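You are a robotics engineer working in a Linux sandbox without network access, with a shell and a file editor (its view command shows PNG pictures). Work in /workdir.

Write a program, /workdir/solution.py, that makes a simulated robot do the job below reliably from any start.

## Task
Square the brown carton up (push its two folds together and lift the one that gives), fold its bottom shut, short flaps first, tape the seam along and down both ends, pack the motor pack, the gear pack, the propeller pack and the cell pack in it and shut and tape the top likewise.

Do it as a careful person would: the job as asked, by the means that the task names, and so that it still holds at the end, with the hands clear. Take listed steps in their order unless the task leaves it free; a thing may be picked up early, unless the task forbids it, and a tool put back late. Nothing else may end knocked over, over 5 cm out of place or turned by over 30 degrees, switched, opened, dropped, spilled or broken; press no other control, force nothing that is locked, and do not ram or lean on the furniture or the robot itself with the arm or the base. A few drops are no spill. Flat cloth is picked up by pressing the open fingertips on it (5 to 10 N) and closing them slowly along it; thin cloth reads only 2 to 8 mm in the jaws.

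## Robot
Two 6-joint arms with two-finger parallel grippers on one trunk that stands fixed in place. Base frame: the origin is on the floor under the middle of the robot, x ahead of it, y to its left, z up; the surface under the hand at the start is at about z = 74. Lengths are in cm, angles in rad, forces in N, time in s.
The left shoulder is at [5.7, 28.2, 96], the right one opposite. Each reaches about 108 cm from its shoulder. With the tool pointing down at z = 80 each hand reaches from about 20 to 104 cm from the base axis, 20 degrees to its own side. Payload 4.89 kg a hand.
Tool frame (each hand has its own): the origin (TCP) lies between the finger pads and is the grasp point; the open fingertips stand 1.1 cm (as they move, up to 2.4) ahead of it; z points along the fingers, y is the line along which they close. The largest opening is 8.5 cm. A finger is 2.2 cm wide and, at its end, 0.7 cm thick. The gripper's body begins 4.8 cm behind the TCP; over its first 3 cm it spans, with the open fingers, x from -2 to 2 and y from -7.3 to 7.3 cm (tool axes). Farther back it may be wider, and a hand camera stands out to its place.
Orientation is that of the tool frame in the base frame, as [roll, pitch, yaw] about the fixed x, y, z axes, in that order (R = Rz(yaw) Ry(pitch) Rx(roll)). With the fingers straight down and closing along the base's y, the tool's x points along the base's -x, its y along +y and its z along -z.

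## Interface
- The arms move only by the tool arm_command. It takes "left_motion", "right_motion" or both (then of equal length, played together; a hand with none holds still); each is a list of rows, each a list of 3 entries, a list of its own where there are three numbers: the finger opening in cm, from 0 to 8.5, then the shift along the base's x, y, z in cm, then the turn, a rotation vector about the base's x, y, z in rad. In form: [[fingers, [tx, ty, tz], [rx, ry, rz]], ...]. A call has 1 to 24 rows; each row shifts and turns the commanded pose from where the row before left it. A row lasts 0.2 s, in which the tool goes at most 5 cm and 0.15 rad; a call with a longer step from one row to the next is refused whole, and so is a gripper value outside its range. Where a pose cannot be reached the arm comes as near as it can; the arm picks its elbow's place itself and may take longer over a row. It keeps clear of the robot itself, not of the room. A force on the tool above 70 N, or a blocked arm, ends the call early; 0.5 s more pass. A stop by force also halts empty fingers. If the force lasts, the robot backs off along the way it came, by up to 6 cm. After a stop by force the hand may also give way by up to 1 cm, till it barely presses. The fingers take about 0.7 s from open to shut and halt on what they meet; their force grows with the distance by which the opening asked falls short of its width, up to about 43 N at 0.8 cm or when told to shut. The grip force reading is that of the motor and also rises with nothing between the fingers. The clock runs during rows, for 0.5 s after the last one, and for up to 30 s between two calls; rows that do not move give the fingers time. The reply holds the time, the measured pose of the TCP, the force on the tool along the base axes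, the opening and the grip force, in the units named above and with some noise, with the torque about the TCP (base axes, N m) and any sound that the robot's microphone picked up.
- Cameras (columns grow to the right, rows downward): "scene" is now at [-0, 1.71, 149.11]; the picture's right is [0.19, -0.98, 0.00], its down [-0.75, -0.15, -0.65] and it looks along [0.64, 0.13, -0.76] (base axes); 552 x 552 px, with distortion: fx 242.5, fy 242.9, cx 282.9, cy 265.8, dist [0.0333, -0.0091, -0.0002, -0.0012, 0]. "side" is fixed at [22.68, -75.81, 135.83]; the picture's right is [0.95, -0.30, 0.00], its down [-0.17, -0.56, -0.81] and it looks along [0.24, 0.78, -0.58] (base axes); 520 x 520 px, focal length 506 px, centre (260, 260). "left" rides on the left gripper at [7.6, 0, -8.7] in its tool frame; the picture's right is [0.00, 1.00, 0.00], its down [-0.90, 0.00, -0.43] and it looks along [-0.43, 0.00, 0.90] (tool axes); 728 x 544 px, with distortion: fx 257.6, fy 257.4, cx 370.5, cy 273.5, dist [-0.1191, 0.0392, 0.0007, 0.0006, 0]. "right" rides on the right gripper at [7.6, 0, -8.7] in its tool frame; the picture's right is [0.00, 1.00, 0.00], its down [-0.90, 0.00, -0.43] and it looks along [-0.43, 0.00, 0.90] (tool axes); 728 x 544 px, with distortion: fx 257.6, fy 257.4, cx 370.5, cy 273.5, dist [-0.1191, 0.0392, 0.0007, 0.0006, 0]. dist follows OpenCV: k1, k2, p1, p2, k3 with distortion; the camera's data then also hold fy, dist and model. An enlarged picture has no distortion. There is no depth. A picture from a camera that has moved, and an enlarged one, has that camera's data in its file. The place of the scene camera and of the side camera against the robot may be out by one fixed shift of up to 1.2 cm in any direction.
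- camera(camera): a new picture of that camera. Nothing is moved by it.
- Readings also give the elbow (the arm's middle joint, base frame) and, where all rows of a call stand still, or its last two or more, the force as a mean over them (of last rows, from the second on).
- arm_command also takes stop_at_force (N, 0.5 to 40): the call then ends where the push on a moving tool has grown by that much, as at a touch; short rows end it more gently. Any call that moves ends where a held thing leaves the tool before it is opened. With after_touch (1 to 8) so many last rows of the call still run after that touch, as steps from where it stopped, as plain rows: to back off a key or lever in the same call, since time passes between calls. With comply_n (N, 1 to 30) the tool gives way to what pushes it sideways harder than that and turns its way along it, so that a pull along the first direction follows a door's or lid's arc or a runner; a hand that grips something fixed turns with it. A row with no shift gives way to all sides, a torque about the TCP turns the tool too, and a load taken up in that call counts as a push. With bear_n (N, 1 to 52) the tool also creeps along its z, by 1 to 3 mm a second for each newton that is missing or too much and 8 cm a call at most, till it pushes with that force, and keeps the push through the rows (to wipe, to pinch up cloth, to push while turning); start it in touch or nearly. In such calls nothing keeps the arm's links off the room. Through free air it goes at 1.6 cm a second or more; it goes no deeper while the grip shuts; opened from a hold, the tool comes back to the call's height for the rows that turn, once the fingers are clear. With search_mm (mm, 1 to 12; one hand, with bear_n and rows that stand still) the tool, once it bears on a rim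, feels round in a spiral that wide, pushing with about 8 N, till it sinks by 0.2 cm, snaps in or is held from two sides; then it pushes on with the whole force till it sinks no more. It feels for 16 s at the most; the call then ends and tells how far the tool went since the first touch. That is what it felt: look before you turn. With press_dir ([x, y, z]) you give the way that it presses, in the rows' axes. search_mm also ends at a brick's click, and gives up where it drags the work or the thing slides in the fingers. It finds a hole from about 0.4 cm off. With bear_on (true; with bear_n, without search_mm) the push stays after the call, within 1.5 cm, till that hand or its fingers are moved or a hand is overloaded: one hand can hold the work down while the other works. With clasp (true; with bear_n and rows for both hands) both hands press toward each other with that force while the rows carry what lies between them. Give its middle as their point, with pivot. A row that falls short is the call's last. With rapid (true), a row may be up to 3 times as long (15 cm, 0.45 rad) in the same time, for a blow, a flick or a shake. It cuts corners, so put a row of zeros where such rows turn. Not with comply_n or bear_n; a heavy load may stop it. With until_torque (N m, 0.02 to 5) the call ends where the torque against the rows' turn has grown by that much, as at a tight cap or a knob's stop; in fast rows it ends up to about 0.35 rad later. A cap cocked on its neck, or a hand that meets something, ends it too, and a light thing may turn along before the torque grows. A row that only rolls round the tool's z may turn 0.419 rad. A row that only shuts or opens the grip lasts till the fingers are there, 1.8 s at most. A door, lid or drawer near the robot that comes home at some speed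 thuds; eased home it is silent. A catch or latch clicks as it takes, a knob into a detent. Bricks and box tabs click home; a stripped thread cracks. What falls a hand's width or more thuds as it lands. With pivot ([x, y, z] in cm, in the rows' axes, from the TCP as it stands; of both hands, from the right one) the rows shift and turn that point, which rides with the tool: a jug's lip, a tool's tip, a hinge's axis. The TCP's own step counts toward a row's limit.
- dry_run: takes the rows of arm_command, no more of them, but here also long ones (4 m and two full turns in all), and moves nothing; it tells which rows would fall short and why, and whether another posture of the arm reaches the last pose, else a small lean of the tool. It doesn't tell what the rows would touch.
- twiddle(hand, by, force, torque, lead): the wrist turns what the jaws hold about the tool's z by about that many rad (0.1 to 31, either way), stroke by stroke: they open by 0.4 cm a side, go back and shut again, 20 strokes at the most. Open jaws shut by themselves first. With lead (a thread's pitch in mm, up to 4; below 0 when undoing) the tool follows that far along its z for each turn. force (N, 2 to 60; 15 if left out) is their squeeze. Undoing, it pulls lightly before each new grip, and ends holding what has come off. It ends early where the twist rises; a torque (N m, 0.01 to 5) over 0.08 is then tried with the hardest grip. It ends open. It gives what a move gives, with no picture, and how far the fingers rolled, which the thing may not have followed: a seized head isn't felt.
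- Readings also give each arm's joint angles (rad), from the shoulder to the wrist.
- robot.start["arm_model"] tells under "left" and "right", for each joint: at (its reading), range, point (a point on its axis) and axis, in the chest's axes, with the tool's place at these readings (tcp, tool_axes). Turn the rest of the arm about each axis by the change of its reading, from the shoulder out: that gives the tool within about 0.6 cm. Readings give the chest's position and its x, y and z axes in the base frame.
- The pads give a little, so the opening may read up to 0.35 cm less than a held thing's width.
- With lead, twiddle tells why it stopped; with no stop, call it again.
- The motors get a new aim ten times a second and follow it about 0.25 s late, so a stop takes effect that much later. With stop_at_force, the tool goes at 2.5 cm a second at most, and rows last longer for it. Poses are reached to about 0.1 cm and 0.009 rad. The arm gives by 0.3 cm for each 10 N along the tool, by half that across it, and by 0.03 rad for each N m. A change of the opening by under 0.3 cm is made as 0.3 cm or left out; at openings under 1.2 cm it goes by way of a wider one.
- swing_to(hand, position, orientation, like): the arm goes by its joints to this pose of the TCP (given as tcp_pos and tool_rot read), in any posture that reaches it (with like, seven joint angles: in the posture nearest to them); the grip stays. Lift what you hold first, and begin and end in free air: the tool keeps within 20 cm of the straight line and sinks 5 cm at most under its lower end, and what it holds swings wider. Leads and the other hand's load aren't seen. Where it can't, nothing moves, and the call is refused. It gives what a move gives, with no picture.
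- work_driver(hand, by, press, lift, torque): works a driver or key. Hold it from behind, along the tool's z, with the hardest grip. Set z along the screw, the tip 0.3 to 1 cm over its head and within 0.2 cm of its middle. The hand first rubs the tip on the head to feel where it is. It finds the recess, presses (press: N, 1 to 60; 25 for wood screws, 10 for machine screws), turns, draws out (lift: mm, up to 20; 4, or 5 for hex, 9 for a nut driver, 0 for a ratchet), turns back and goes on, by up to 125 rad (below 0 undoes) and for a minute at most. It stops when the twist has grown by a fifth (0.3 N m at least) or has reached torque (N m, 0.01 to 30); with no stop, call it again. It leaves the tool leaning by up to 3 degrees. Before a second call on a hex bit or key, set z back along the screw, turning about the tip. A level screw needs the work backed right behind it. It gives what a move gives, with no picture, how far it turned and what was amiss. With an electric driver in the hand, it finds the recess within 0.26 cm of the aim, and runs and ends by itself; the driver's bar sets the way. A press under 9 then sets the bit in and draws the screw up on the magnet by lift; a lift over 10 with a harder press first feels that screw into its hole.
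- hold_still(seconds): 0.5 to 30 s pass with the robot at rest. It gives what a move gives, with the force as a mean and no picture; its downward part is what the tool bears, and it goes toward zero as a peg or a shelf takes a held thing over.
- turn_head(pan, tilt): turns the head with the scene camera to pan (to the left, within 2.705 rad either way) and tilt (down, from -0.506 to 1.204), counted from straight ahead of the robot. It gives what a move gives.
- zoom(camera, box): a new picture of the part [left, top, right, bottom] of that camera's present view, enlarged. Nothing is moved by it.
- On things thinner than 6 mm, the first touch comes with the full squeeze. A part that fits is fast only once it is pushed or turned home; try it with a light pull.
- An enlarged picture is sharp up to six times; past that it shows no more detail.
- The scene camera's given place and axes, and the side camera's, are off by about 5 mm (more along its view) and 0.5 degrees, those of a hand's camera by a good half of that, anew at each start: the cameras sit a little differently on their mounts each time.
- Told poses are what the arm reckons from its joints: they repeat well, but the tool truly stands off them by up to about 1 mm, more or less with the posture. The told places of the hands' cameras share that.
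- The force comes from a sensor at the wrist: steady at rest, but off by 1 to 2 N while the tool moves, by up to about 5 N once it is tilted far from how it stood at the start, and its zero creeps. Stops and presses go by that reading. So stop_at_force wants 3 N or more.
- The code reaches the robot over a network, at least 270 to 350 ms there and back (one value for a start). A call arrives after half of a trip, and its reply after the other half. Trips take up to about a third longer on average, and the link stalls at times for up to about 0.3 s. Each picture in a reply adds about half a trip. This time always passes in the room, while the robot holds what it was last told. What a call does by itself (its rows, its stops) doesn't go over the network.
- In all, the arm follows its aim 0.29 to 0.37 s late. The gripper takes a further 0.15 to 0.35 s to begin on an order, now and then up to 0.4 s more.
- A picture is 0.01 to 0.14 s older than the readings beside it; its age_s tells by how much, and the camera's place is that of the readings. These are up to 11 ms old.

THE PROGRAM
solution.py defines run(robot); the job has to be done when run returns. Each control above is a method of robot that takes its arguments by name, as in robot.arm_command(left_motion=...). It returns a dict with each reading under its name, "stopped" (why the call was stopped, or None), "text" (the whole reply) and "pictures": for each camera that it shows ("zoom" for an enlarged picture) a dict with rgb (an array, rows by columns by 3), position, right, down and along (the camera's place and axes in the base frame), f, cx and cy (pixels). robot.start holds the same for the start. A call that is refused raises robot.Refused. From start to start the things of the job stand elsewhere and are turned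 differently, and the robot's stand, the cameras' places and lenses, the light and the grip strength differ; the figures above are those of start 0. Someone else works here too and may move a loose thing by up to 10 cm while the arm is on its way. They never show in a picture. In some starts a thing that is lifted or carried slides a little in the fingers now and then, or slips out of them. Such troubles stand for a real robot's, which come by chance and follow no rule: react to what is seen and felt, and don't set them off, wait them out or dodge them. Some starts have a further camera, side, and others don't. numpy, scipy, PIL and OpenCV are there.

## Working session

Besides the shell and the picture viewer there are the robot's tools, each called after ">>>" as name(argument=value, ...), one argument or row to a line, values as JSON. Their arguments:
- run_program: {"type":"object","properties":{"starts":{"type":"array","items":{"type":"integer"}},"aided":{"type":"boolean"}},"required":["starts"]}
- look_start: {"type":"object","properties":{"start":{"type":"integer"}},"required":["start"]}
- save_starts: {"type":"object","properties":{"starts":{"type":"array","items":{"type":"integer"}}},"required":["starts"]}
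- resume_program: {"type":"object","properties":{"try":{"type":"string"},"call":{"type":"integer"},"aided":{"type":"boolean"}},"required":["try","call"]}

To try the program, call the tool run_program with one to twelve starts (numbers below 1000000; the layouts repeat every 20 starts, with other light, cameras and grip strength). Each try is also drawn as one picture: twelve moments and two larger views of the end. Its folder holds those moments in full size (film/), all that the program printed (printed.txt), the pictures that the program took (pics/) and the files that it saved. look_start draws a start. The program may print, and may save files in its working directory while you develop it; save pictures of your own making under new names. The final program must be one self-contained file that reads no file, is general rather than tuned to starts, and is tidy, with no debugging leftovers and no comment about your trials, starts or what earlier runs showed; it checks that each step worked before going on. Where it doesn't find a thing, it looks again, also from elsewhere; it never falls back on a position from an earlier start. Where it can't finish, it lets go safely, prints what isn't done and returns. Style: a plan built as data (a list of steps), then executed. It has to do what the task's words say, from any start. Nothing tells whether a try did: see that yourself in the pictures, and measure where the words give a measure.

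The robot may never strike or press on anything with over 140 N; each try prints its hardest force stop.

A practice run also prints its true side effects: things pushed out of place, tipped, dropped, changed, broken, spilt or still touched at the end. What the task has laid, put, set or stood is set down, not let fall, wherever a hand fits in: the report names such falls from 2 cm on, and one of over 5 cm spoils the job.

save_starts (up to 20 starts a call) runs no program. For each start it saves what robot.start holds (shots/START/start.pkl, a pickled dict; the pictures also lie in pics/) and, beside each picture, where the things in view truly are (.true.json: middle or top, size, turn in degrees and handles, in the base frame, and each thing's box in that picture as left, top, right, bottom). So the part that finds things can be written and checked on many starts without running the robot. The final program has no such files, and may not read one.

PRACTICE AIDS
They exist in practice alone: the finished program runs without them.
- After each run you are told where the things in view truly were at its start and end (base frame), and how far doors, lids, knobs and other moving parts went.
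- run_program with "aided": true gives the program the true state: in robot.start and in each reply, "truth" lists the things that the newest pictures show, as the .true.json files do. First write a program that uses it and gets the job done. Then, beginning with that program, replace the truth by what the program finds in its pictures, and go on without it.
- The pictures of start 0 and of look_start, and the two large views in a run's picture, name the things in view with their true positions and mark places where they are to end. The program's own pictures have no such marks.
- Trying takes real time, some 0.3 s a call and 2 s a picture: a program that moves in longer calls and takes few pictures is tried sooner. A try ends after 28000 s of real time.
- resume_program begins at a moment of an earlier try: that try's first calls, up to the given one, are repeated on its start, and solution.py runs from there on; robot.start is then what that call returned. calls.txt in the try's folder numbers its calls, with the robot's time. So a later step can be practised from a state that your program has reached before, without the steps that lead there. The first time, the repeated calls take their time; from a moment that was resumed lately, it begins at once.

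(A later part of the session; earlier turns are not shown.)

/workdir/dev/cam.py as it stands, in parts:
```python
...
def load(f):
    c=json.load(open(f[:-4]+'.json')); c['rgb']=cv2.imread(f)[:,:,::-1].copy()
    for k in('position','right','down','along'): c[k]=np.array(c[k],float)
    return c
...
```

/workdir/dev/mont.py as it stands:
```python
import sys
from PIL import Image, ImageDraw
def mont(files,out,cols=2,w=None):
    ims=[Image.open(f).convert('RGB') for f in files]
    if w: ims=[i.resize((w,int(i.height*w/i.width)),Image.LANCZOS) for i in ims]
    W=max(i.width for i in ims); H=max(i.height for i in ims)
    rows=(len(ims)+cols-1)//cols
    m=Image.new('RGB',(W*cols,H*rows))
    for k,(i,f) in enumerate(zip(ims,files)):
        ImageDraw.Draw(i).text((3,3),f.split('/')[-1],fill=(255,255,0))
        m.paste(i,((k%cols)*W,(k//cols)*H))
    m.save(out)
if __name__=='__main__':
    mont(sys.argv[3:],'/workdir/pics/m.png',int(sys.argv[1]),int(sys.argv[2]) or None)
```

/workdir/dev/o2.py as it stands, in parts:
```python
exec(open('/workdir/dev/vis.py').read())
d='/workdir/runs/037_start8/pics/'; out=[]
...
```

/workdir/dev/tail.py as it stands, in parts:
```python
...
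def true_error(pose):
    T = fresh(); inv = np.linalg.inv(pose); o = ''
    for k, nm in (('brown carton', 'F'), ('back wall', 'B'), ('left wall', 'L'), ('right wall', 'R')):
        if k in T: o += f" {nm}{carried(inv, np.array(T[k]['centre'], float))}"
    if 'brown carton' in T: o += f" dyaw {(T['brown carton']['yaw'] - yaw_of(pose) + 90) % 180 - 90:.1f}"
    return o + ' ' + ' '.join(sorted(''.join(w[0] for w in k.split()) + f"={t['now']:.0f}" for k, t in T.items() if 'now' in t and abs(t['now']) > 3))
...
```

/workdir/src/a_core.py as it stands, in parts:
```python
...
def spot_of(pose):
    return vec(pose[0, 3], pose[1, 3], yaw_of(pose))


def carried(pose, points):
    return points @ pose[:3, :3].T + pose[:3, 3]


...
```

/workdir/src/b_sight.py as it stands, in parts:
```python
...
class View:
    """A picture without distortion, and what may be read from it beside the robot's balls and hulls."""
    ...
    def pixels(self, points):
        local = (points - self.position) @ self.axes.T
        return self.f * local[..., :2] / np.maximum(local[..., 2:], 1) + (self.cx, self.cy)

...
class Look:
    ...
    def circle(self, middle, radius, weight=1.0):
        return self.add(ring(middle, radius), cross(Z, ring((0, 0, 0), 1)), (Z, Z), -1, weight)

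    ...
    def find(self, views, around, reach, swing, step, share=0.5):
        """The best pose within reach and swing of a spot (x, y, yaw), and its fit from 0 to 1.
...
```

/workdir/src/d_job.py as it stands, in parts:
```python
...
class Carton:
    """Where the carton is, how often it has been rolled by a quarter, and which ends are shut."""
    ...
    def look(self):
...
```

```bash
cd /workdir; for r in 029 030 031 032 033 034 036; do echo == $r; cat runs/${r}*/printed.txt | cut -c1-170 | head -60; done
```

```text
== 029
    heard: thud
    (left the tool) stopped in row 5 (ri
116s  R[ 70.09 -23.   111.55] F[-0.6  2.2  0.6] w0.0 ERR [  7.2  -21.21   6.47] 0.62
   T brown[45.1, -11.5, 86.1] -129 90 bbf=88 btf=6 bw=92 fbf=87 ftf=2 lbf=90 lw=88 rbf=90 rtf=-0 rw=88
None
12.4 [ 0.41 -0.18  0.2 ] [0.2, 1.3, 7.7]
12.1 [ 0.87  0.19 -0.3 ] [-0.1, 1.2, 7.4]
11.9 [0.5  0.02 0.2 ] [-0.1, 1.5, 7.6]
11.7 [ 0.65  0.15 -0.3 ] [-0.3, 1.1, 7.8]
11.5 [0.65 0.15 0.2 ] [-0.2, 1.3, 7.6]
   T brown[45.1, -11.5, 86.1] -129 90 bbf=88 btf=6 bw=92 fbf=87 ftf=2 lbf=90 lw=88 rbf=90 rtf=-0 rw=88
right_gripper_width: 0.0
right_gripper_force: 24.8
right_joint angles: [-0.168, 0.976, 0.0, 0.379, 0.168, 0.963, -0.332]
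right_elbow: [40.82, -47.21, 119.8]
chest position: [-0.01, 0.0, 96.0]
chest axes: [[1.0, 0.0, 0.0001], [0.0, 1.0, -0.0001], [-0.0001, 0.0001, 1.0]]
head pan, tilt: [0.134, 0.911]
== 030
120s  R[ 62.56  -2.42 105.53] F[-0.4  1.8 -3.1] w2.2
   T brown[45.1, -11.5, 86.1] -129 90 blue [63.3, -1.5, 99.4] -127 90 bbf=90 bw=93 fbf=90 ftf=2 lbf=90 lw=87 rbf=90 rtf=-0 rw=87
{'name': 'blue tape gun', 'centre': [63.3, -1.5, 99.4], 'size': [30.7, 12.5, 5.8], 'yaw': -127.0, 'tilt': 90, 'foot_top_z': [83.6, 115.2], 'handles': [[62.7, -2.2, 108.9]
12.4 [ 0.93 -0.66  0.4 ] [0.0, 1.6, 10.1]
12.1 [0.64 0.   0.  ] [0.2, 1.7, 10.1]
11.9 [1.03 0.32 0.5 ] [0.1, 1.8, 10.4]
11.7 [3.54 0.56 0.7 ] [0.2, 1.9, 10.1]
   T brown[45.1, -11.5, 86.1] -129 90 blue [62.4, -2.6, 99.4] -127 90 bbf=90 bw=93 fbf=90 ftf=2 lbf=90 lw=87 rbf=90 rtf=-0 rw=87
   T brown[45.1, -11.5, 86.1] -129 90 blue [62.4, -2.6, 99.4] -127 90 bbf=90 bw=93 fbf=90 ftf=2 lbf=90 lw=87 rbf=90 rtf=-0 rw=87
   T brown[45.1, -11.5, 86.1] -129 90 blue [62.4, -2.6, 99.4] -127 90 bbf=90 bw=93 fbf=90 ftf=2 lbf=90 lw=87 rbf=90 rtf=-0 rw=87
clock: 132.2
left_tcp_pos: [46.48, -20.28, 92.7]
left_tool_rot: [3.133, 0.739, 1.913]
left_wrist_force: [0.2, 1.9, 10.1]
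left_mean force: [0.03, 1.66, 10.2]
left_wrist_torque: [0.03, 0.09, -0.14]
left_gripper_width: 7.13
left_gripper_force: 1.9
left_joint angles: [0.702, 0.538, 0.0, 1.833, 3.04, 1.232, -0.405]
left_elbow: [22.21, 27.41, 132.5]
right_tcp_pos: [61.62, -3.63, 105.59]
right_tool_rot: [-2.871, -1.29, 2.192]
right_wrist_force: [1.0, 5.3, -3.0]
right_mean force: [1.02, 5.05, -2.93]
right_wrist_torque: [0.1, -0.52, 0.41]
right_gripper_width: 2.21
right_gripper_force: 31.7
right_joint angles: [0.14, 0.911, 0.0, 0.679, 0.401, 0.801, 0.351]
right_elbow: [39.21, -36.59, 122.1]
chest position: [-0.0, 0.0, 96.0]
chest axes: [[1.0, 0.0, 0.0], [0.0, 1.0, -0.0001], [0.0, 0.0001, 1.0]]
head pan, tilt: [0.134, 0.911]
== 031
(11.55, -5, 95) [3.41 0.71 0.5 ] [ 1.27  1.29 10.3 ] [0.16, -0.58, 0.35]
(11.55, -3.5, 95) [ 3.34  0.65 -0.5 ] [ 1.04  1.1  10.3 ] [0.29, -0.56, 0.29]
(11.55, -2, 95) [ 2.45  0.32 -0.1 ] [ 1.3   1.57 10.4 ] [0.23, -0.48, 0.22]
(11.55, -0.4, 95) [ 3.16  1.02 -0.7 ] [1.45 0.92 9.8 ] [0.27, -0.45, 0.31]
(11.3, 0.5, 92) [2.09 0.92 2.5 ] [ 0.74  0.99 10.5 ] [-0.04, -0.25, 0.34]
    heard: rip
(10.6, 0.9, 88) [5.18 0.6  3.6 ] [1.73 0.89 9.8 ] [0.29, -0.55, 0.42]
(9, 0.9, 80) [6.98 0.77 9.2 ] [1.17 0.31 9.9 ] [0.92, -0.71, 0.37]
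    heard: rip
(7, 0.9, 72) [1.99 1.36 9.5 ] [ 1.34  0.57 10.2 ] [0.06, -0.42, 0.38]
    heard: rip
(5, 0.9, 65) [5.69 1.4  7.2 ] [-1.19  0.83  9.7 ] [0.37, -0.55, 0.25]
   T brown[44.9, -11.6, 86.1] -129 90 blue [53.6, -13.5, 106.9] 51 90 bbf=90 bw=92 fbf=90 ftf=2 lbf=90 lw=88 rbf=90 rtf=-0 rw=88
dict_keys(['brown carton', 'motor pack', 'inside', 'gear pack', 'propeller pack', 'cell pack', 'right bottom flap', 'front bottom flap', 'back bottom flap', 'right wall',
   T brown[44.9, -11.6, 86.1] -129 90 blue [53.6, -13.5, 106.9] 51 90 bbf=90 bw=92 fbf=90 ftf=2 lbf=90 lw=88 rbf=90 rtf=-0 rw=88
   T brown[44.9, -11.6, 86.1] -129 90 blue [53.6, -13.5, 106.9] 51 90 bbf=90 bw=92 fbf=90 ftf=2 lbf=90 lw=88 rbf=90 rtf=-0 rw=88
== 032
155s  L[ 44.99  22.18 101.64] F[ 0.4 -0.4  0.3] w7.0 ERR [-0.01  0.18 -0.36] 0.01
   T brown[44.8, -11.5, 86.1] -129 90 blue [53.5, -13.6, 107.0] 50 90 bbf=90 bw=92 fbf=90 ftf=2 lbf=90 lw=88 rbf=90 rw=88
    heard: rip, rip
(0, 0.9, 62) [ 2.18  0.49 12.4 ] [0.41, -0.69, 0.42]
    heard: rip, rip
(-5, 0.9, 60) [ 1.59  0.9  11.2 ] [0.54, -0.69, 0.31]
    heard: rip, rip, rip
(-10, 0.9, 50) [1.96 1.08 8.8 ] [0.39, -0.66, 0.37]
   T brown[44.8, -11.5, 86.1] -129 90 blue [41.2, -28.4, 106.0] 51 89 bbf=90 bw=92 fbf=90 lbf=90 lw=88 rbf=90 rtf=-0 rw=88
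== 033
171s  L[48.94 -8.85 93.32] F[-0.2  0.7  1.8] w7.0
172s  L[48.97 -8.86 92.78] F[0.2 1.8 9.4] w7.0 ERR [ 0.   -0.03  0.32] 0.01
(-10.9, 0.95, 45) [1.86 1.51 4.9 ] [0.14, -0.4, 0.43] [0.2 1.7 8.6]
(-11.6, 0.6, 40) [0.08 1.48 0.7 ] [-0.49, 0.01, 0.27] [0.2 1.9 8.6]
(-11.85, -0.3, 36) [0.01 0.78 0.8 ] [-0.6, 0.1, 0.38] [0.2 1.9 8.8]
(-11.85, -2.5, 35) [-2.19  2.22  1.5 ] [-0.65, 0.13, 0.25] [0.8 1.8 8.5]
    heard: rip
(-11.85, -5.5, 35) [-2.4   0.89  2.1 ] [-0.72, 0.13, 0.28] [0.4 1.9 9. ]
   T brown[44.9, -11.5, 86.1] -129 90 blue [37.8, -32.7, 97.4] 51 90 bbf=90 bw=92 fbf=90 ftf=2 lbf=90 ltf=-0 lw=88 rbf=90 rw=88
(-11.85, -5.5, 45) [-1.32  0.99 -0.6 ] [-0.62, 0.23, 0.19] [0.5 2.1 9. ]
    heard: snap
(-11.85, -5.5, 52) [-4.03  1.62  1.  ] [-0.76, 0.27, 0.12] [1.5 2.3 8.6]
(-12.1, -5.5, 58) [-4.89  0.15  4.  ] [-0.65, 0.11, 0.13] [1.8 2.7 8.6]
(-12.4, -5.5, 64) [-8.09  0.13  7.6 ] [-0.84, 0.22, 0.21] [2.4 3.8 8.5]
(-12.7, -5.5, 70) [-11.91   1.02  15.6 ] [-0.88, 0.37, 0.28] [2.6 4.2 8.1]
   T brown[45.0, -11.3, 86.1] -128 90 blue [42.4, -27.1, 100.5] 50 90 bbf=90 bw=92 fbf=90 ftf=2 lbf=90 ltf=-0 lw=88 rbf=90 rw=88
(-14, -5.5, 70) [ 0.74  0.99 -0.7 ] [-0.24, 0.02, 0.37] [2.1 3.4 8.5]
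(-17, -4, 70) [ 0.47  0.38 -0.8 ] [-0.2, 0.03, 0.34] [1.7 3.5 8.3]
   T brown[45.0, -11.4, 86.1] -128 90 blue [40.0, -30.1, 101.6] 50 90 bbf=90 bw=92 fbf=90 ftf=2 lbf=90 ltf=-0 lw=88 rbf=90 rw=88
== 034
204s  R[ 66.55 -57.98  78.81] F[-0.4  0.5 -4. ] w2.2
206s  R[ 66.51 -58.    76.93] F[-0.6  0.5  0.5] w2.2
208s grip R[ 66.46 -58.    76.95] F[-0.8  0.   0.3] w5.0
210s  R[ 62.97 -58.16  90.38] F[-0.8  0.  -1.2] w5.0
215s  L[60.08  2.75 90.92] F[2.2 0.1 2.8] w7.0 ERR [-0.01  0.03 -0.32] 0.01
   T brown[45.0, -11.4, 86.1] -128 90 blue [72.5, -55.9, 76.9] 3 0 bbf=90 bw=92 fbf=90 ftf=2 lbf=90 ltf=-0 lw=88 rbf=90
221s  L[ 45.07  21.94 104.7 ] F[ 1.  -0.2 -0.3] w7.0 ERR [ 0.07 -0.06 -0.3 ] 0.01
228s  R[ 50.36 -34.95  93.55] F[-1.6  2.3  0.4] w5.0
   T brown[45.0, -11.4, 86.1] -128 90 bbf=90 bw=92 fbf=90 ftf=2 lbf=90 ltf=-0 lw=88 rbf=90 rtf=-0 rw=88
234s  R[ 55.09 -49.88 101.95] F[-0.7  0.3 -0.6] w5.0
   T brown[45.0, -11.4, 86.1] -128 90 blue [72.5, -55.9, 76.9] 3 0 bbf=90 bw=92 fbf=90 lbf=90 lw=88 rbf=90 rtf=-0 rw=88
== 036
dict_keys(['stopped', 'text', 'left hand would fall short', 'truth', 'pictures']) left hand would fall short: row 21, 22, 23, 24 (row 21: joint 6 at its end (1 is at the 
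dict_keys(['stopped', 'text', 'every row is in reach', 'truth', 'pictures']) every row is in reach
dict_keys(['stopped', 'text', 'every row is in reach', 'truth', 'pictures']) every row is in reach
dict_keys(['stopped', 'text', 'right hand would fall short', 'truth', 'pictures']) right hand would fall short: row 23, 24 (row 23: joint 6 at its end (1 is at the should
```

```bash
cd /workdir; cat dev/e24.py; echo ------; cat dev/e25.py; echo -----; cat dev/e26.py; echo ----; cat dev/e27.py; echo ----; cat dev/e29.py; grep -n "def gunhand" -A14 dev/lib0.py; ls runs/031*/pics runs/040*/pics
```

```text
def run(robot):
    b=Bot(robot); b.grip['right']=0; b.grip['left']=7
    u=az(50.9); v=np.cross(Z,u); C=V(50.85,-16.6,90.9); t=-u
    P=lambda s,z,aw,dv=0:gunhand(C+u*s+Z*z+v*dv,t,aw)
    b.cmd['right']=P(11.7,-5,95)
    f0=V(-0.4,1.8,-3.6); b.quiet=True
    def mv(s,z,aw,step=0.5):
        b.path(right=[P(s,z,aw)],step=step,turn=0.06); d=b.force('right')-f0; l=b.force('left'); print((s,z,aw),np.array([d@u,d@v,d[2]]),np.array([l@u,l@v,l[2]]),b.last['right_wrist_torque'])
    for a in [(11.55,-5,95),(11.55,-3.5,95),(11.55,-2,95),(11.55,-0.4,95),(11.3,0.5,92),(10.6,0.9,88),(9,0.9,80),(7,0.9,72),(5,0.9,65)]: mv(*a)
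    b.snap('scene',C+Z*5,50); print(b.T.keys())
    b.snap('left'); b.snap('right')
------
def run(robot):
    b=Bot(robot); b.grip['right']=0; b.grip['left']=7
    u=az(50.9); v=np.cross(Z,u); C=V(50.75,-16.7,90.9); t=-u
    P=lambda s,z,aw,dv=0:gunhand(C+u*s+Z*z+v*dv,t,aw)
    f0=V(-0.4,1.8,-3.6)
    p=b.cmd['left'][0]
    b.path(left=[(p+Z*3+v*1,),(p+Z*6+v*22,),(V(45,22,102),lean(Y,0))],step=3)
    b.snap('scene',C+Z*2,40); b.quiet=True
    def mv(s,z,aw,step=0.5):
        b.path(right=[P(s,z,aw)],step=step,turn=0.06); d=b.force('right')-f0; print((s,z,aw),np.array([d@u,d@v,d[2]]),b.last['right_wrist_torque'])
    for a in [(0,0.9,62),(-5,0.9,60),(-10,0.9,50)]: mv(*a)
    b.snap('scene',C+Z*2,40)
-----
def run(robot):
    b=Bot(robot); b.grip['right']=0; b.grip['left']=7
    u=az(50.9); v=np.cross(Z,u); C=V(50.6,-16.6,90.9); t=-u
    P=lambda s,z,aw,dv=0:gunhand(C+u*s+Z*z+v*dv,t,aw)
    f0=V(-0.4,1.8,-3.6)
    b.cmd['right']=P(-10,0.9,50)
    hold=lambda z:at(C+v*6+u*5+Z*z,lean(v,40),7,1.1)
    b.path(left=[hold(5),hold(0.5)],step=3); b.path(left=[hold(-0.35)],step=0.4)
    b.quiet=True
    def mv(s,z,aw,step=0.5):
        b.path(right=[P(s,z,aw)],step=step,turn=0.06); d=b.force('right')-f0; print((s,z,aw),np.array([d@u,d@v,d[2]]),b.last['right_wrist_torque'],b.force('left'))
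    for a in [(-10.9,0.95,45),(-11.6,0.6,40),(-11.85,-0.3,36),(-11.85,-2.5,35),(-11.85,-5.5,35)]: mv(*a)
    b.snap('scene',C-u*8,40)
    for a in [(-11.85,-5.5,45),(-11.85,-5.5,52),(-12.1,-5.5,58),(-12.4,-5.5,64),(-12.7,-5.5,70)]: mv(*a)
    b.snap('scene',C-u*8,40)
    for a in [(-14,-5.5,70),(-17,-4,70)]: mv(*a)
    b.snap('scene',C-u*8,40)
----
def run(robot):
    b=Bot(robot); b.grip['right']=0; b.grip['left']=7
    u=az(50.9); v=np.cross(Z,u); C=V(50.9,-16.3,90.9); t=-u
    P=lambda s,z,aw,dv=0:gunhand(C+u*s+Z*z+v*dv,t,aw)
    g0=V(63.05,-58.2,76.9); G=rot(Z,3.2); R=G@TG; p=g0+G@PG
    b.path(right=[P(-17,0,65,-6),(p+Z*20,R),(p+Z*2,R)],step=3,turn=0.1)
    b.path(right=[(p+Z*-0.1,R)],step=0.5); b.set_grip('right',5)
    b.path(right=[(p-R[:,2]*14,R)])
    q=b.cmd['left'][0]
    lp=look_pose(C+u*10.9-Z*3,-u*0.8-v*0.5-Z*0.6,22,np.cross(-u,Z))
    b.path(left=[(q+Z*10+v*5,),lp])
    b.snap('left',C+u*10.9-Z*3,18)
    b.path(left=[(V(45,22,105),lean(Y,0))])
    lp=look_pose(C-u*10.9-Z*3,u*0.3+v*0.7-Z*0.6,24,np.cross(v,Z))
    b.path(right=[(V(55,-50,102),lean(-Y,0)),lp])
    b.snap('right',C-u*10.9-Z*3,18)
    b.path(right=[(V(55,-50,102),lean(-Y,0))])
    b.snap('scene',C,30)
----
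import pickle
def run(robot):
    b=Bot(robot); rng=np.random.default_rng(1); out=[]
    def rnd(h,near):
        while True:
            if near: p=V(rng.uniform(15,45),rng.uniform(-65,-5),rng.uniform(78,112))
            else: p=V(rng.uniform(35,62),rng.uniform(-35,0),rng.uniform(78,112))
            R=rot(az(rng.uniform(0,360)),rng.uniform(0,70))@lean(az(rng.uniform(-100,100)),0)
            q,_=ik(h,p[None],R[None])
            if q[0,2]>0.3 and 0.3<q[0,4]<2.8: return p,R
    for i in range(160):
        tg={'right':rnd('right',True)} if i%2 else {h:rnd(h,False) for h in H}
        rows={}
        g=float(rng.choice([0,8.5]))
        for h,(p,R) in tg.items():
            p0,R0=b.cmd[h]; rv=Rot.from_matrix(R@R0.T).as_rotvec(); rows[h+'_motion']=[[g,((p-p0)/24).tolist(),(rv/24).tolist()]]*24
        r=robot.dry_run(**rows); out.append((dict(b.cmd),tg,g,r['text']))
        if i<4: print(r.keys(),r['text'][:700])
    pickle.dump(out,open('dry.pkl','wb'))
172:def gunhand(roller,t,aw):
173-    o,G=gunpose(roller,t,aw); return (o+G@PG,G@TG)
runs/031_start10/pics:
099_scene.json
099_scene.png
100_zoom.json
100_zoom.png
101_left.json
101_left.png
102_right.json
102_right.png

runs/040_start8/pics:
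059_zoom.json
059_zoom.png
060_left.json
060_left.png
061_right.json
061_right.png
065_left.json
065_left.png
066_right.json
066_right.png
074_scene.json
074_scene.png
075_zoom.json
075_zoom.png
085_zoom.json
085_zoom.png
089_right.json
089_right.png
132_zoom.json
132_zoom.png
```

```bash
cd /workdir; ls runs/040*/film runs/040*; python3 dev/mont.py 3 1500 runs/040*/film/*0[789]*.png runs/040*/film/*1[012]*.png runs/040*/pics/132_zoom.png 2>&1 | tail -1
```

```text
runs/040_start8:
calls.txt
film
film.png
pics
printed.txt
see044.pkl
see048.pkl
see066.pkl
solution.py
state6.txt
state7.txt
state8.txt

runs/040_start8/film:
00_107s.png
01_115s.png
02_129s.png
03_132s.png
04_142s.png
05_154s.png
06_175s.png
07_188s.png
08_198s.png
09_209s.png
10_233s.png
11_234s.png
```

View /workdir/pics/m.png

```text
read_image /workdir/pics/m.png failed: ret.returncode=1, ret.stderr=b'convert: the picture is 4500x6000 pixels; each side may be at most 4096\n'
```

```bash
cd /workdir; cat dev/mont.py; python3 dev/mont.py 2 700 runs/040*/film/09*.png runs/040*/film/10*.png runs/040*/pics/132_zoom.png runs/040*/pics/085_zoom.png
```

```text
import sys
from PIL import Image, ImageDraw
def mont(files,out,cols=2,w=None):
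    ims=[Image.open(f).convert('RGB') for f in files]
    if w: ims=[i.resize((w,int(i.height*w/i.width)),Image.LANCZOS) for i in ims]
    W=max(i.width for i in ims); H=max(i.height for i in ims)
    rows=(len(ims)+cols-1)//cols
    m=Image.new('RGB',(W*cols,H*rows))
    for k,(i,f) in enumerate(zip(ims,files)):
        ImageDraw.Draw(i).text((3,3),f.split('/')[-1],fill=(255,255,0))
        m.paste(i,((k%cols)*W,(k//cols)*H))
    m.save(out)
if __name__=='__main__':
    mont(sys.argv[3:],'/workdir/pics/m.png',int(sys.argv[1]),int(sys.argv[2]) or None)
```

View /workdir/pics/m.png

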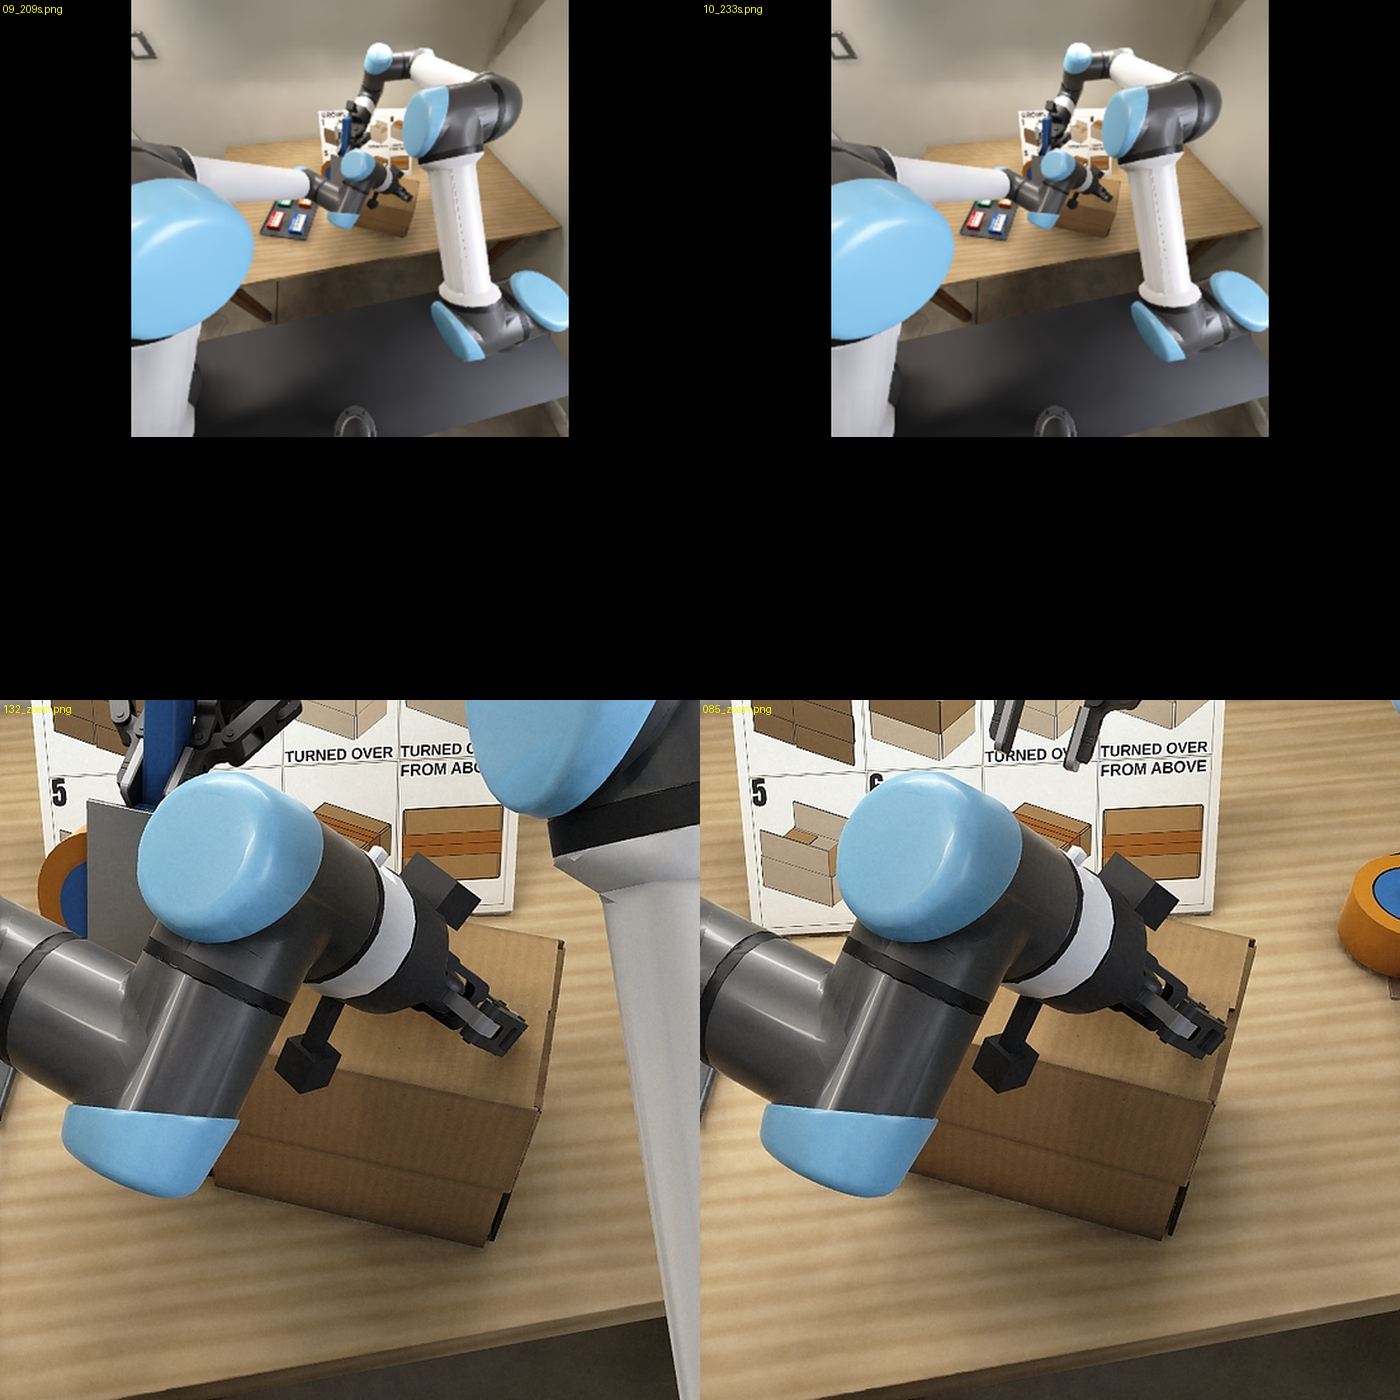

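```bash
cd /workdir; cat dev/vis.py; ls runs/0{37,38,39,40}*/see*.pkl; python3 dev/mont.py 2 728 runs/040*/pics/060_left.png runs/040*/pics/061_right.png runs/040*/pics/065_left.png runs/040*/pics/066_right.png
```

```text
import sys,json,glob,pickle,time
for f in('a_core','b_sight','c_ways','d_job'): exec(open(f'/workdir/src/{f}.py').read())
np.set_printoptions(precision=2,suppress=True,linewidth=220)
def truth(s):
    T={}
    for f in glob.glob(f'/workdir/shots/{s}/pics/*.true.json'):
        d=json.load(open(f)); L=d if isinstance(d,list) else d.get('things',d)
        for t in L: T[t['name']]=t
    return T
def true_spots(T):
    out={}
    for k,n,off,dy in(('brown carton','flat',(-7.5,0),180),('packing tray','tray',(0,0),0),('carton leaflet','leaflet',(-9.65,0),90),('blue tape gun','gun',(-9.45,-1.7),0),*[(p,p,(0,0),0) for p in PACKS]):
        if k in T: out[n]=spot_of(place(*T[k]['centre'][:2],T[k]['yaw']+dy)@shift(*off))
    return out
def draw(img,view,look,pose,col):
    for m in look.marks:
        u,v=view.pixels(carried(pose,m[:3])); cv2.circle(img,(int(round(u*16)),int(round(v*16))),14,col if m[12]<0 else (255,255,0),-1,cv2.LINE_AA,4)
def loadpic(f):
    c=json.load(open(f[:-4]+'.json')); c['rgb']=cv2.imread(f)[:,:,::-1].copy(); return c
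runs/038_start8/see024.pkl
runs/038_start8/see035.pkl
runs/038_start8/see044.pkl
runs/038_start8/see048.pkl
runs/039_start8/see046.pkl
runs/040_start8/see044.pkl
runs/040_start8/see048.pkl
runs/040_start8/see066.pklls: cannot access 'runs/037*/see*.pkl': No such file or directory
```

View /workdir/pics/m.png

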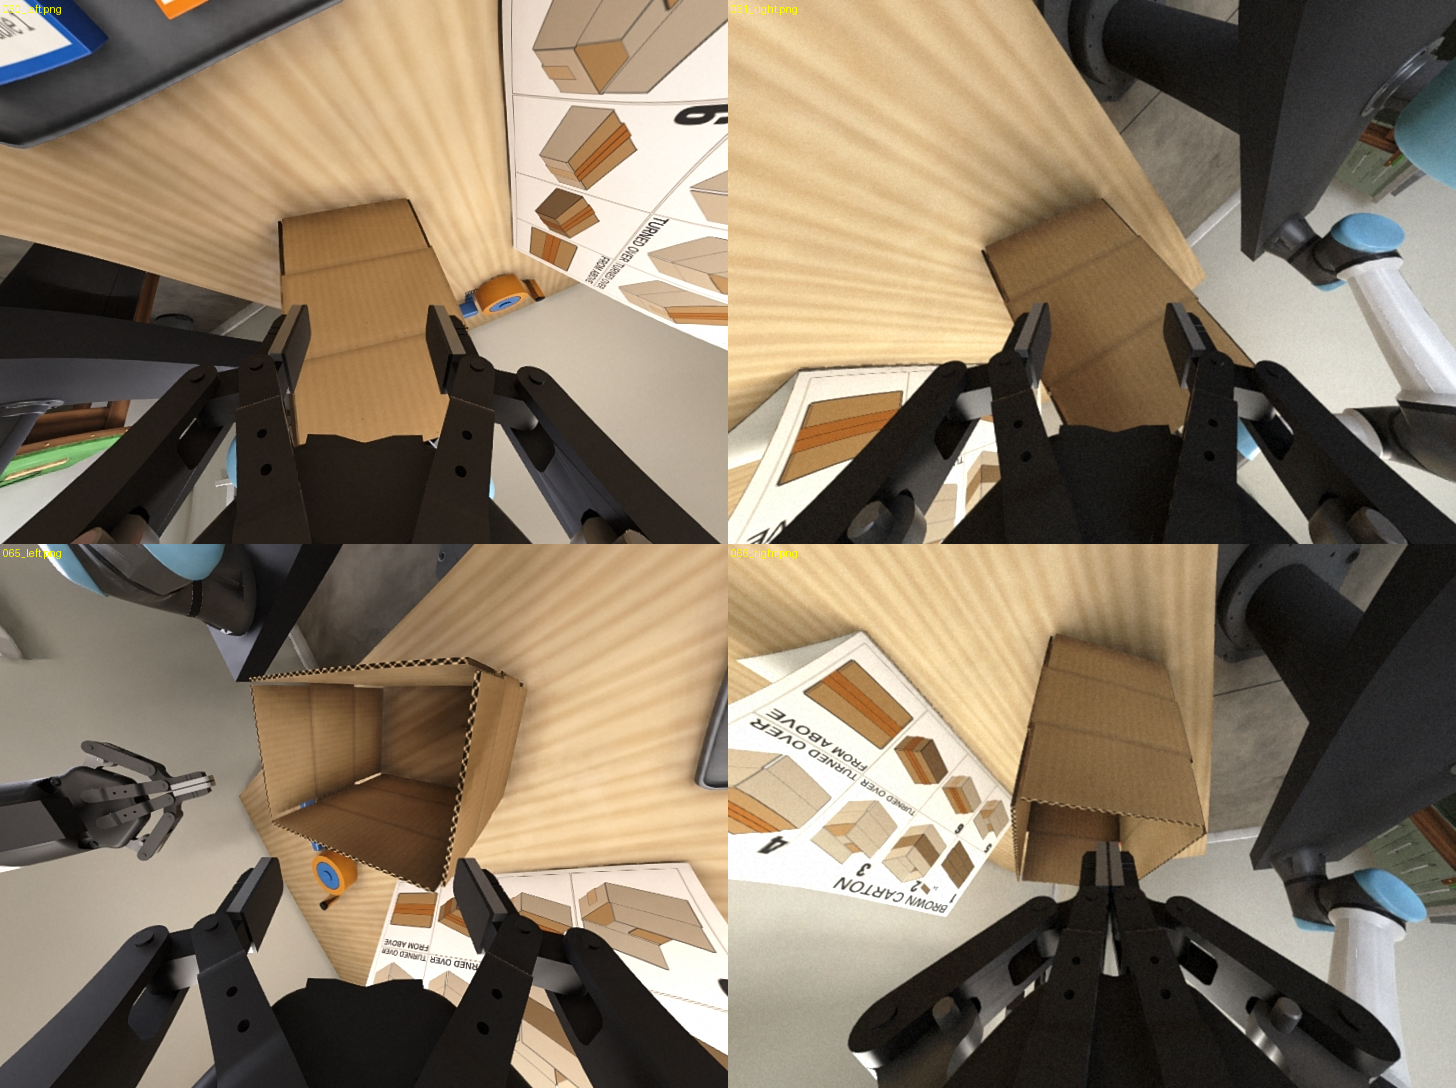

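```bash
cd /workdir; cat >> dev/vis.py <<'E'
def loadsee(f):
    d=pickle.load(open(f,'rb')); V=[]
    for p,b,h in d['views']: V.append(View(dict(p,rgb=cv2.imdecode(p['rgb'],1)),b,h))
    d['V']=V; return d
def overlay(V,look,poses,k=1.0):
    out=[]
    for v in V:
        img=(v.rgb*255*(0.5+0.5*v.open[...,None])).astype(np.uint8); img=cv2.resize(img,None,fx=k,fy=k,interpolation=cv2.INTER_CUBIC)
        for pose,col in zip(poses,((255,0,0),(0,0,255),(0,255,0))):
            if pose is None: continue
            eye=carried(np.linalg.inv(pose),v.position)
            for m in look.marks:
                if max((eye-m[:3])@m[6:9],(eye-m[:3])@m[9:12])<0.1*np.linalg.norm(eye-m[:3]): continue
                u,w=(v.pixels(carried(pose,m[:3]))+0.5)*k-0.5; cv2.circle(img,(int(round(u*16)),int(round(w*16))),18,col if m[12]<0 else (255,255,0),-1,cv2.LINE_AA,4)
        out.append(img)
    return out
def save(imgs,cols=2,f='/workdir/pics/m.png'):
    H=max(i.shape[0] for i in imgs); W=max(i.shape[1] for i in imgs); rows=-(-len(imgs)//cols); M=np.zeros((H*rows,W*cols,3),np.uint8)
    for n,i in enumerate(imgs): M[n//cols*H:n//cols*H+i.shape[0],n%cols*W:n%cols*W+i.shape[1]]=i
    cv2.imwrite(f,M[:,:,::-1])
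E
cat > dev/v1.py <<'E'
exec(open('/workdir/dev/vis.py').read())
I=[]
for f in ('runs/040_start8/see044.pkl','runs/040_start8/see048.pkl'):
    d=loadsee(f); c=Carton(*d['carton']); L=c.look()
    p,fit=L.find(d['V'],*d['args'],**d['kw']); print(fit,spot_of(np.linalg.inv(d['true'])@p))
    for k in ('brown carton','back wall','left wall','right wall','left bottom flap','front bottom flap','front top flap','left top flap'):
        if k in d['T']: t=d['T'][k]; print(k,carried(np.linalg.inv(d['true']),np.array(t['centre'],float)),t['size'],t.get('foot_top_z'))
    I+=[i[0:520,200:900] for i in overlay(d['V'],L,[d['true'],p],1.4)]
save(I)
E
python3 dev/v1.py
```

```text
0.4382092735984109 [-0.58  0.47 -2.09]
brown carton [ 0.19  7.67 12.1 ] [21.0, 9.1, 0.4] [81.6, 90.7]Traceback (most recent call last):
  File "/workdir/dev/v1.py", line 7, in <module>
    if k in d['T']: t=d['T'][k]; print(k,carried(np.linalg.inv(d['true']),np.array(t['centre'],float)),t['size'],t.get('foot_top_z'))
                                                                                                       ~^^^^^^^^
KeyError: 'size'
```

View /workdir/pics/m.png

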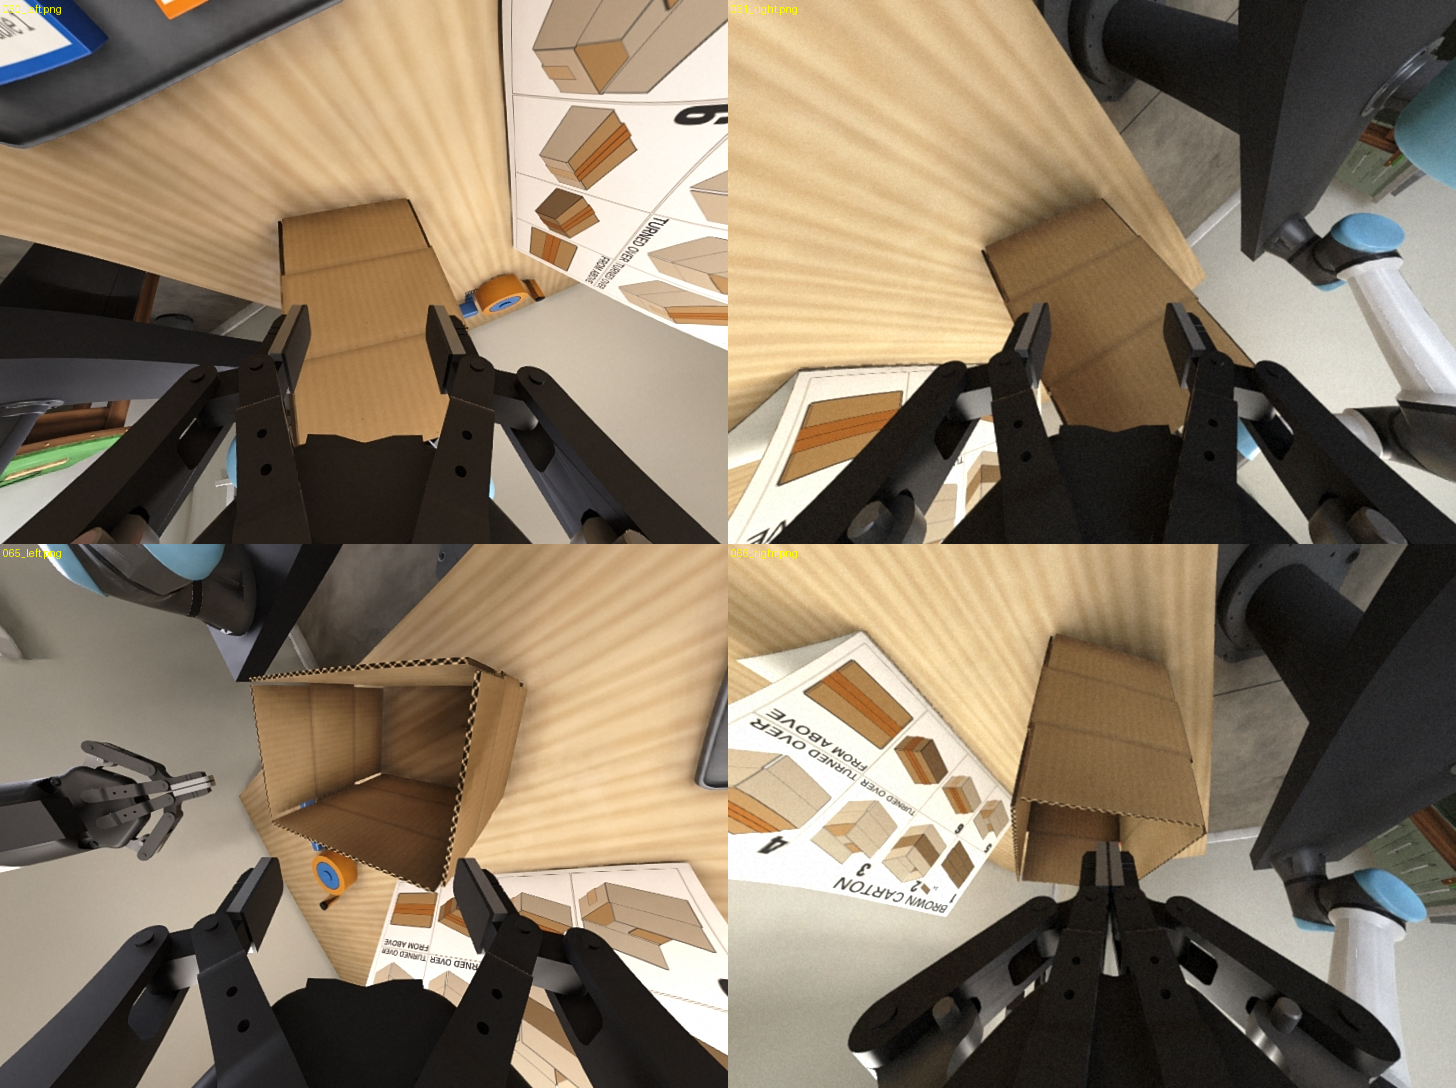

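```bash
cd /workdir; sed -i "s/t\['size'\]/t.get('size')/" dev/v1.py; python3 dev/v1.py
```

```text
0.4382092735984109 [-0.58  0.47 -2.09]
brown carton [ 0.19  7.67 12.1 ] [21.0, 9.1, 0.4] [81.6, 90.7]
back wall [-0.06 -7.7  12.1 ] None None
left wall [10.66  0.02 12.1 ] None None
right wall [-10.66  -0.02  12.1 ] None None
left bottom flap [10.66  0.02 20.1 ] None None
front bottom flap [ 0.19  7.67 20.5 ] None None
left top flap [10.66  0.02  4.2 ] None None
0.32313953807455964 [ 0.6  -0.09 -3.96]
brown carton [ 0.19  7.67 12.1 ] [21.0, 9.1, 0.4] [81.6, 90.7]
back wall [-0.06 -7.7  12.1 ] None None
left wall [10.66  0.02 12.1 ] None None
right wall [-10.66  -0.02  12.1 ] None None
left bottom flap [10.66  0.02 20.1 ] None None
front bottom flap [ 0.19  7.67 20.5 ] None None
left top flap [10.66  0.02  4.2 ] None None
```

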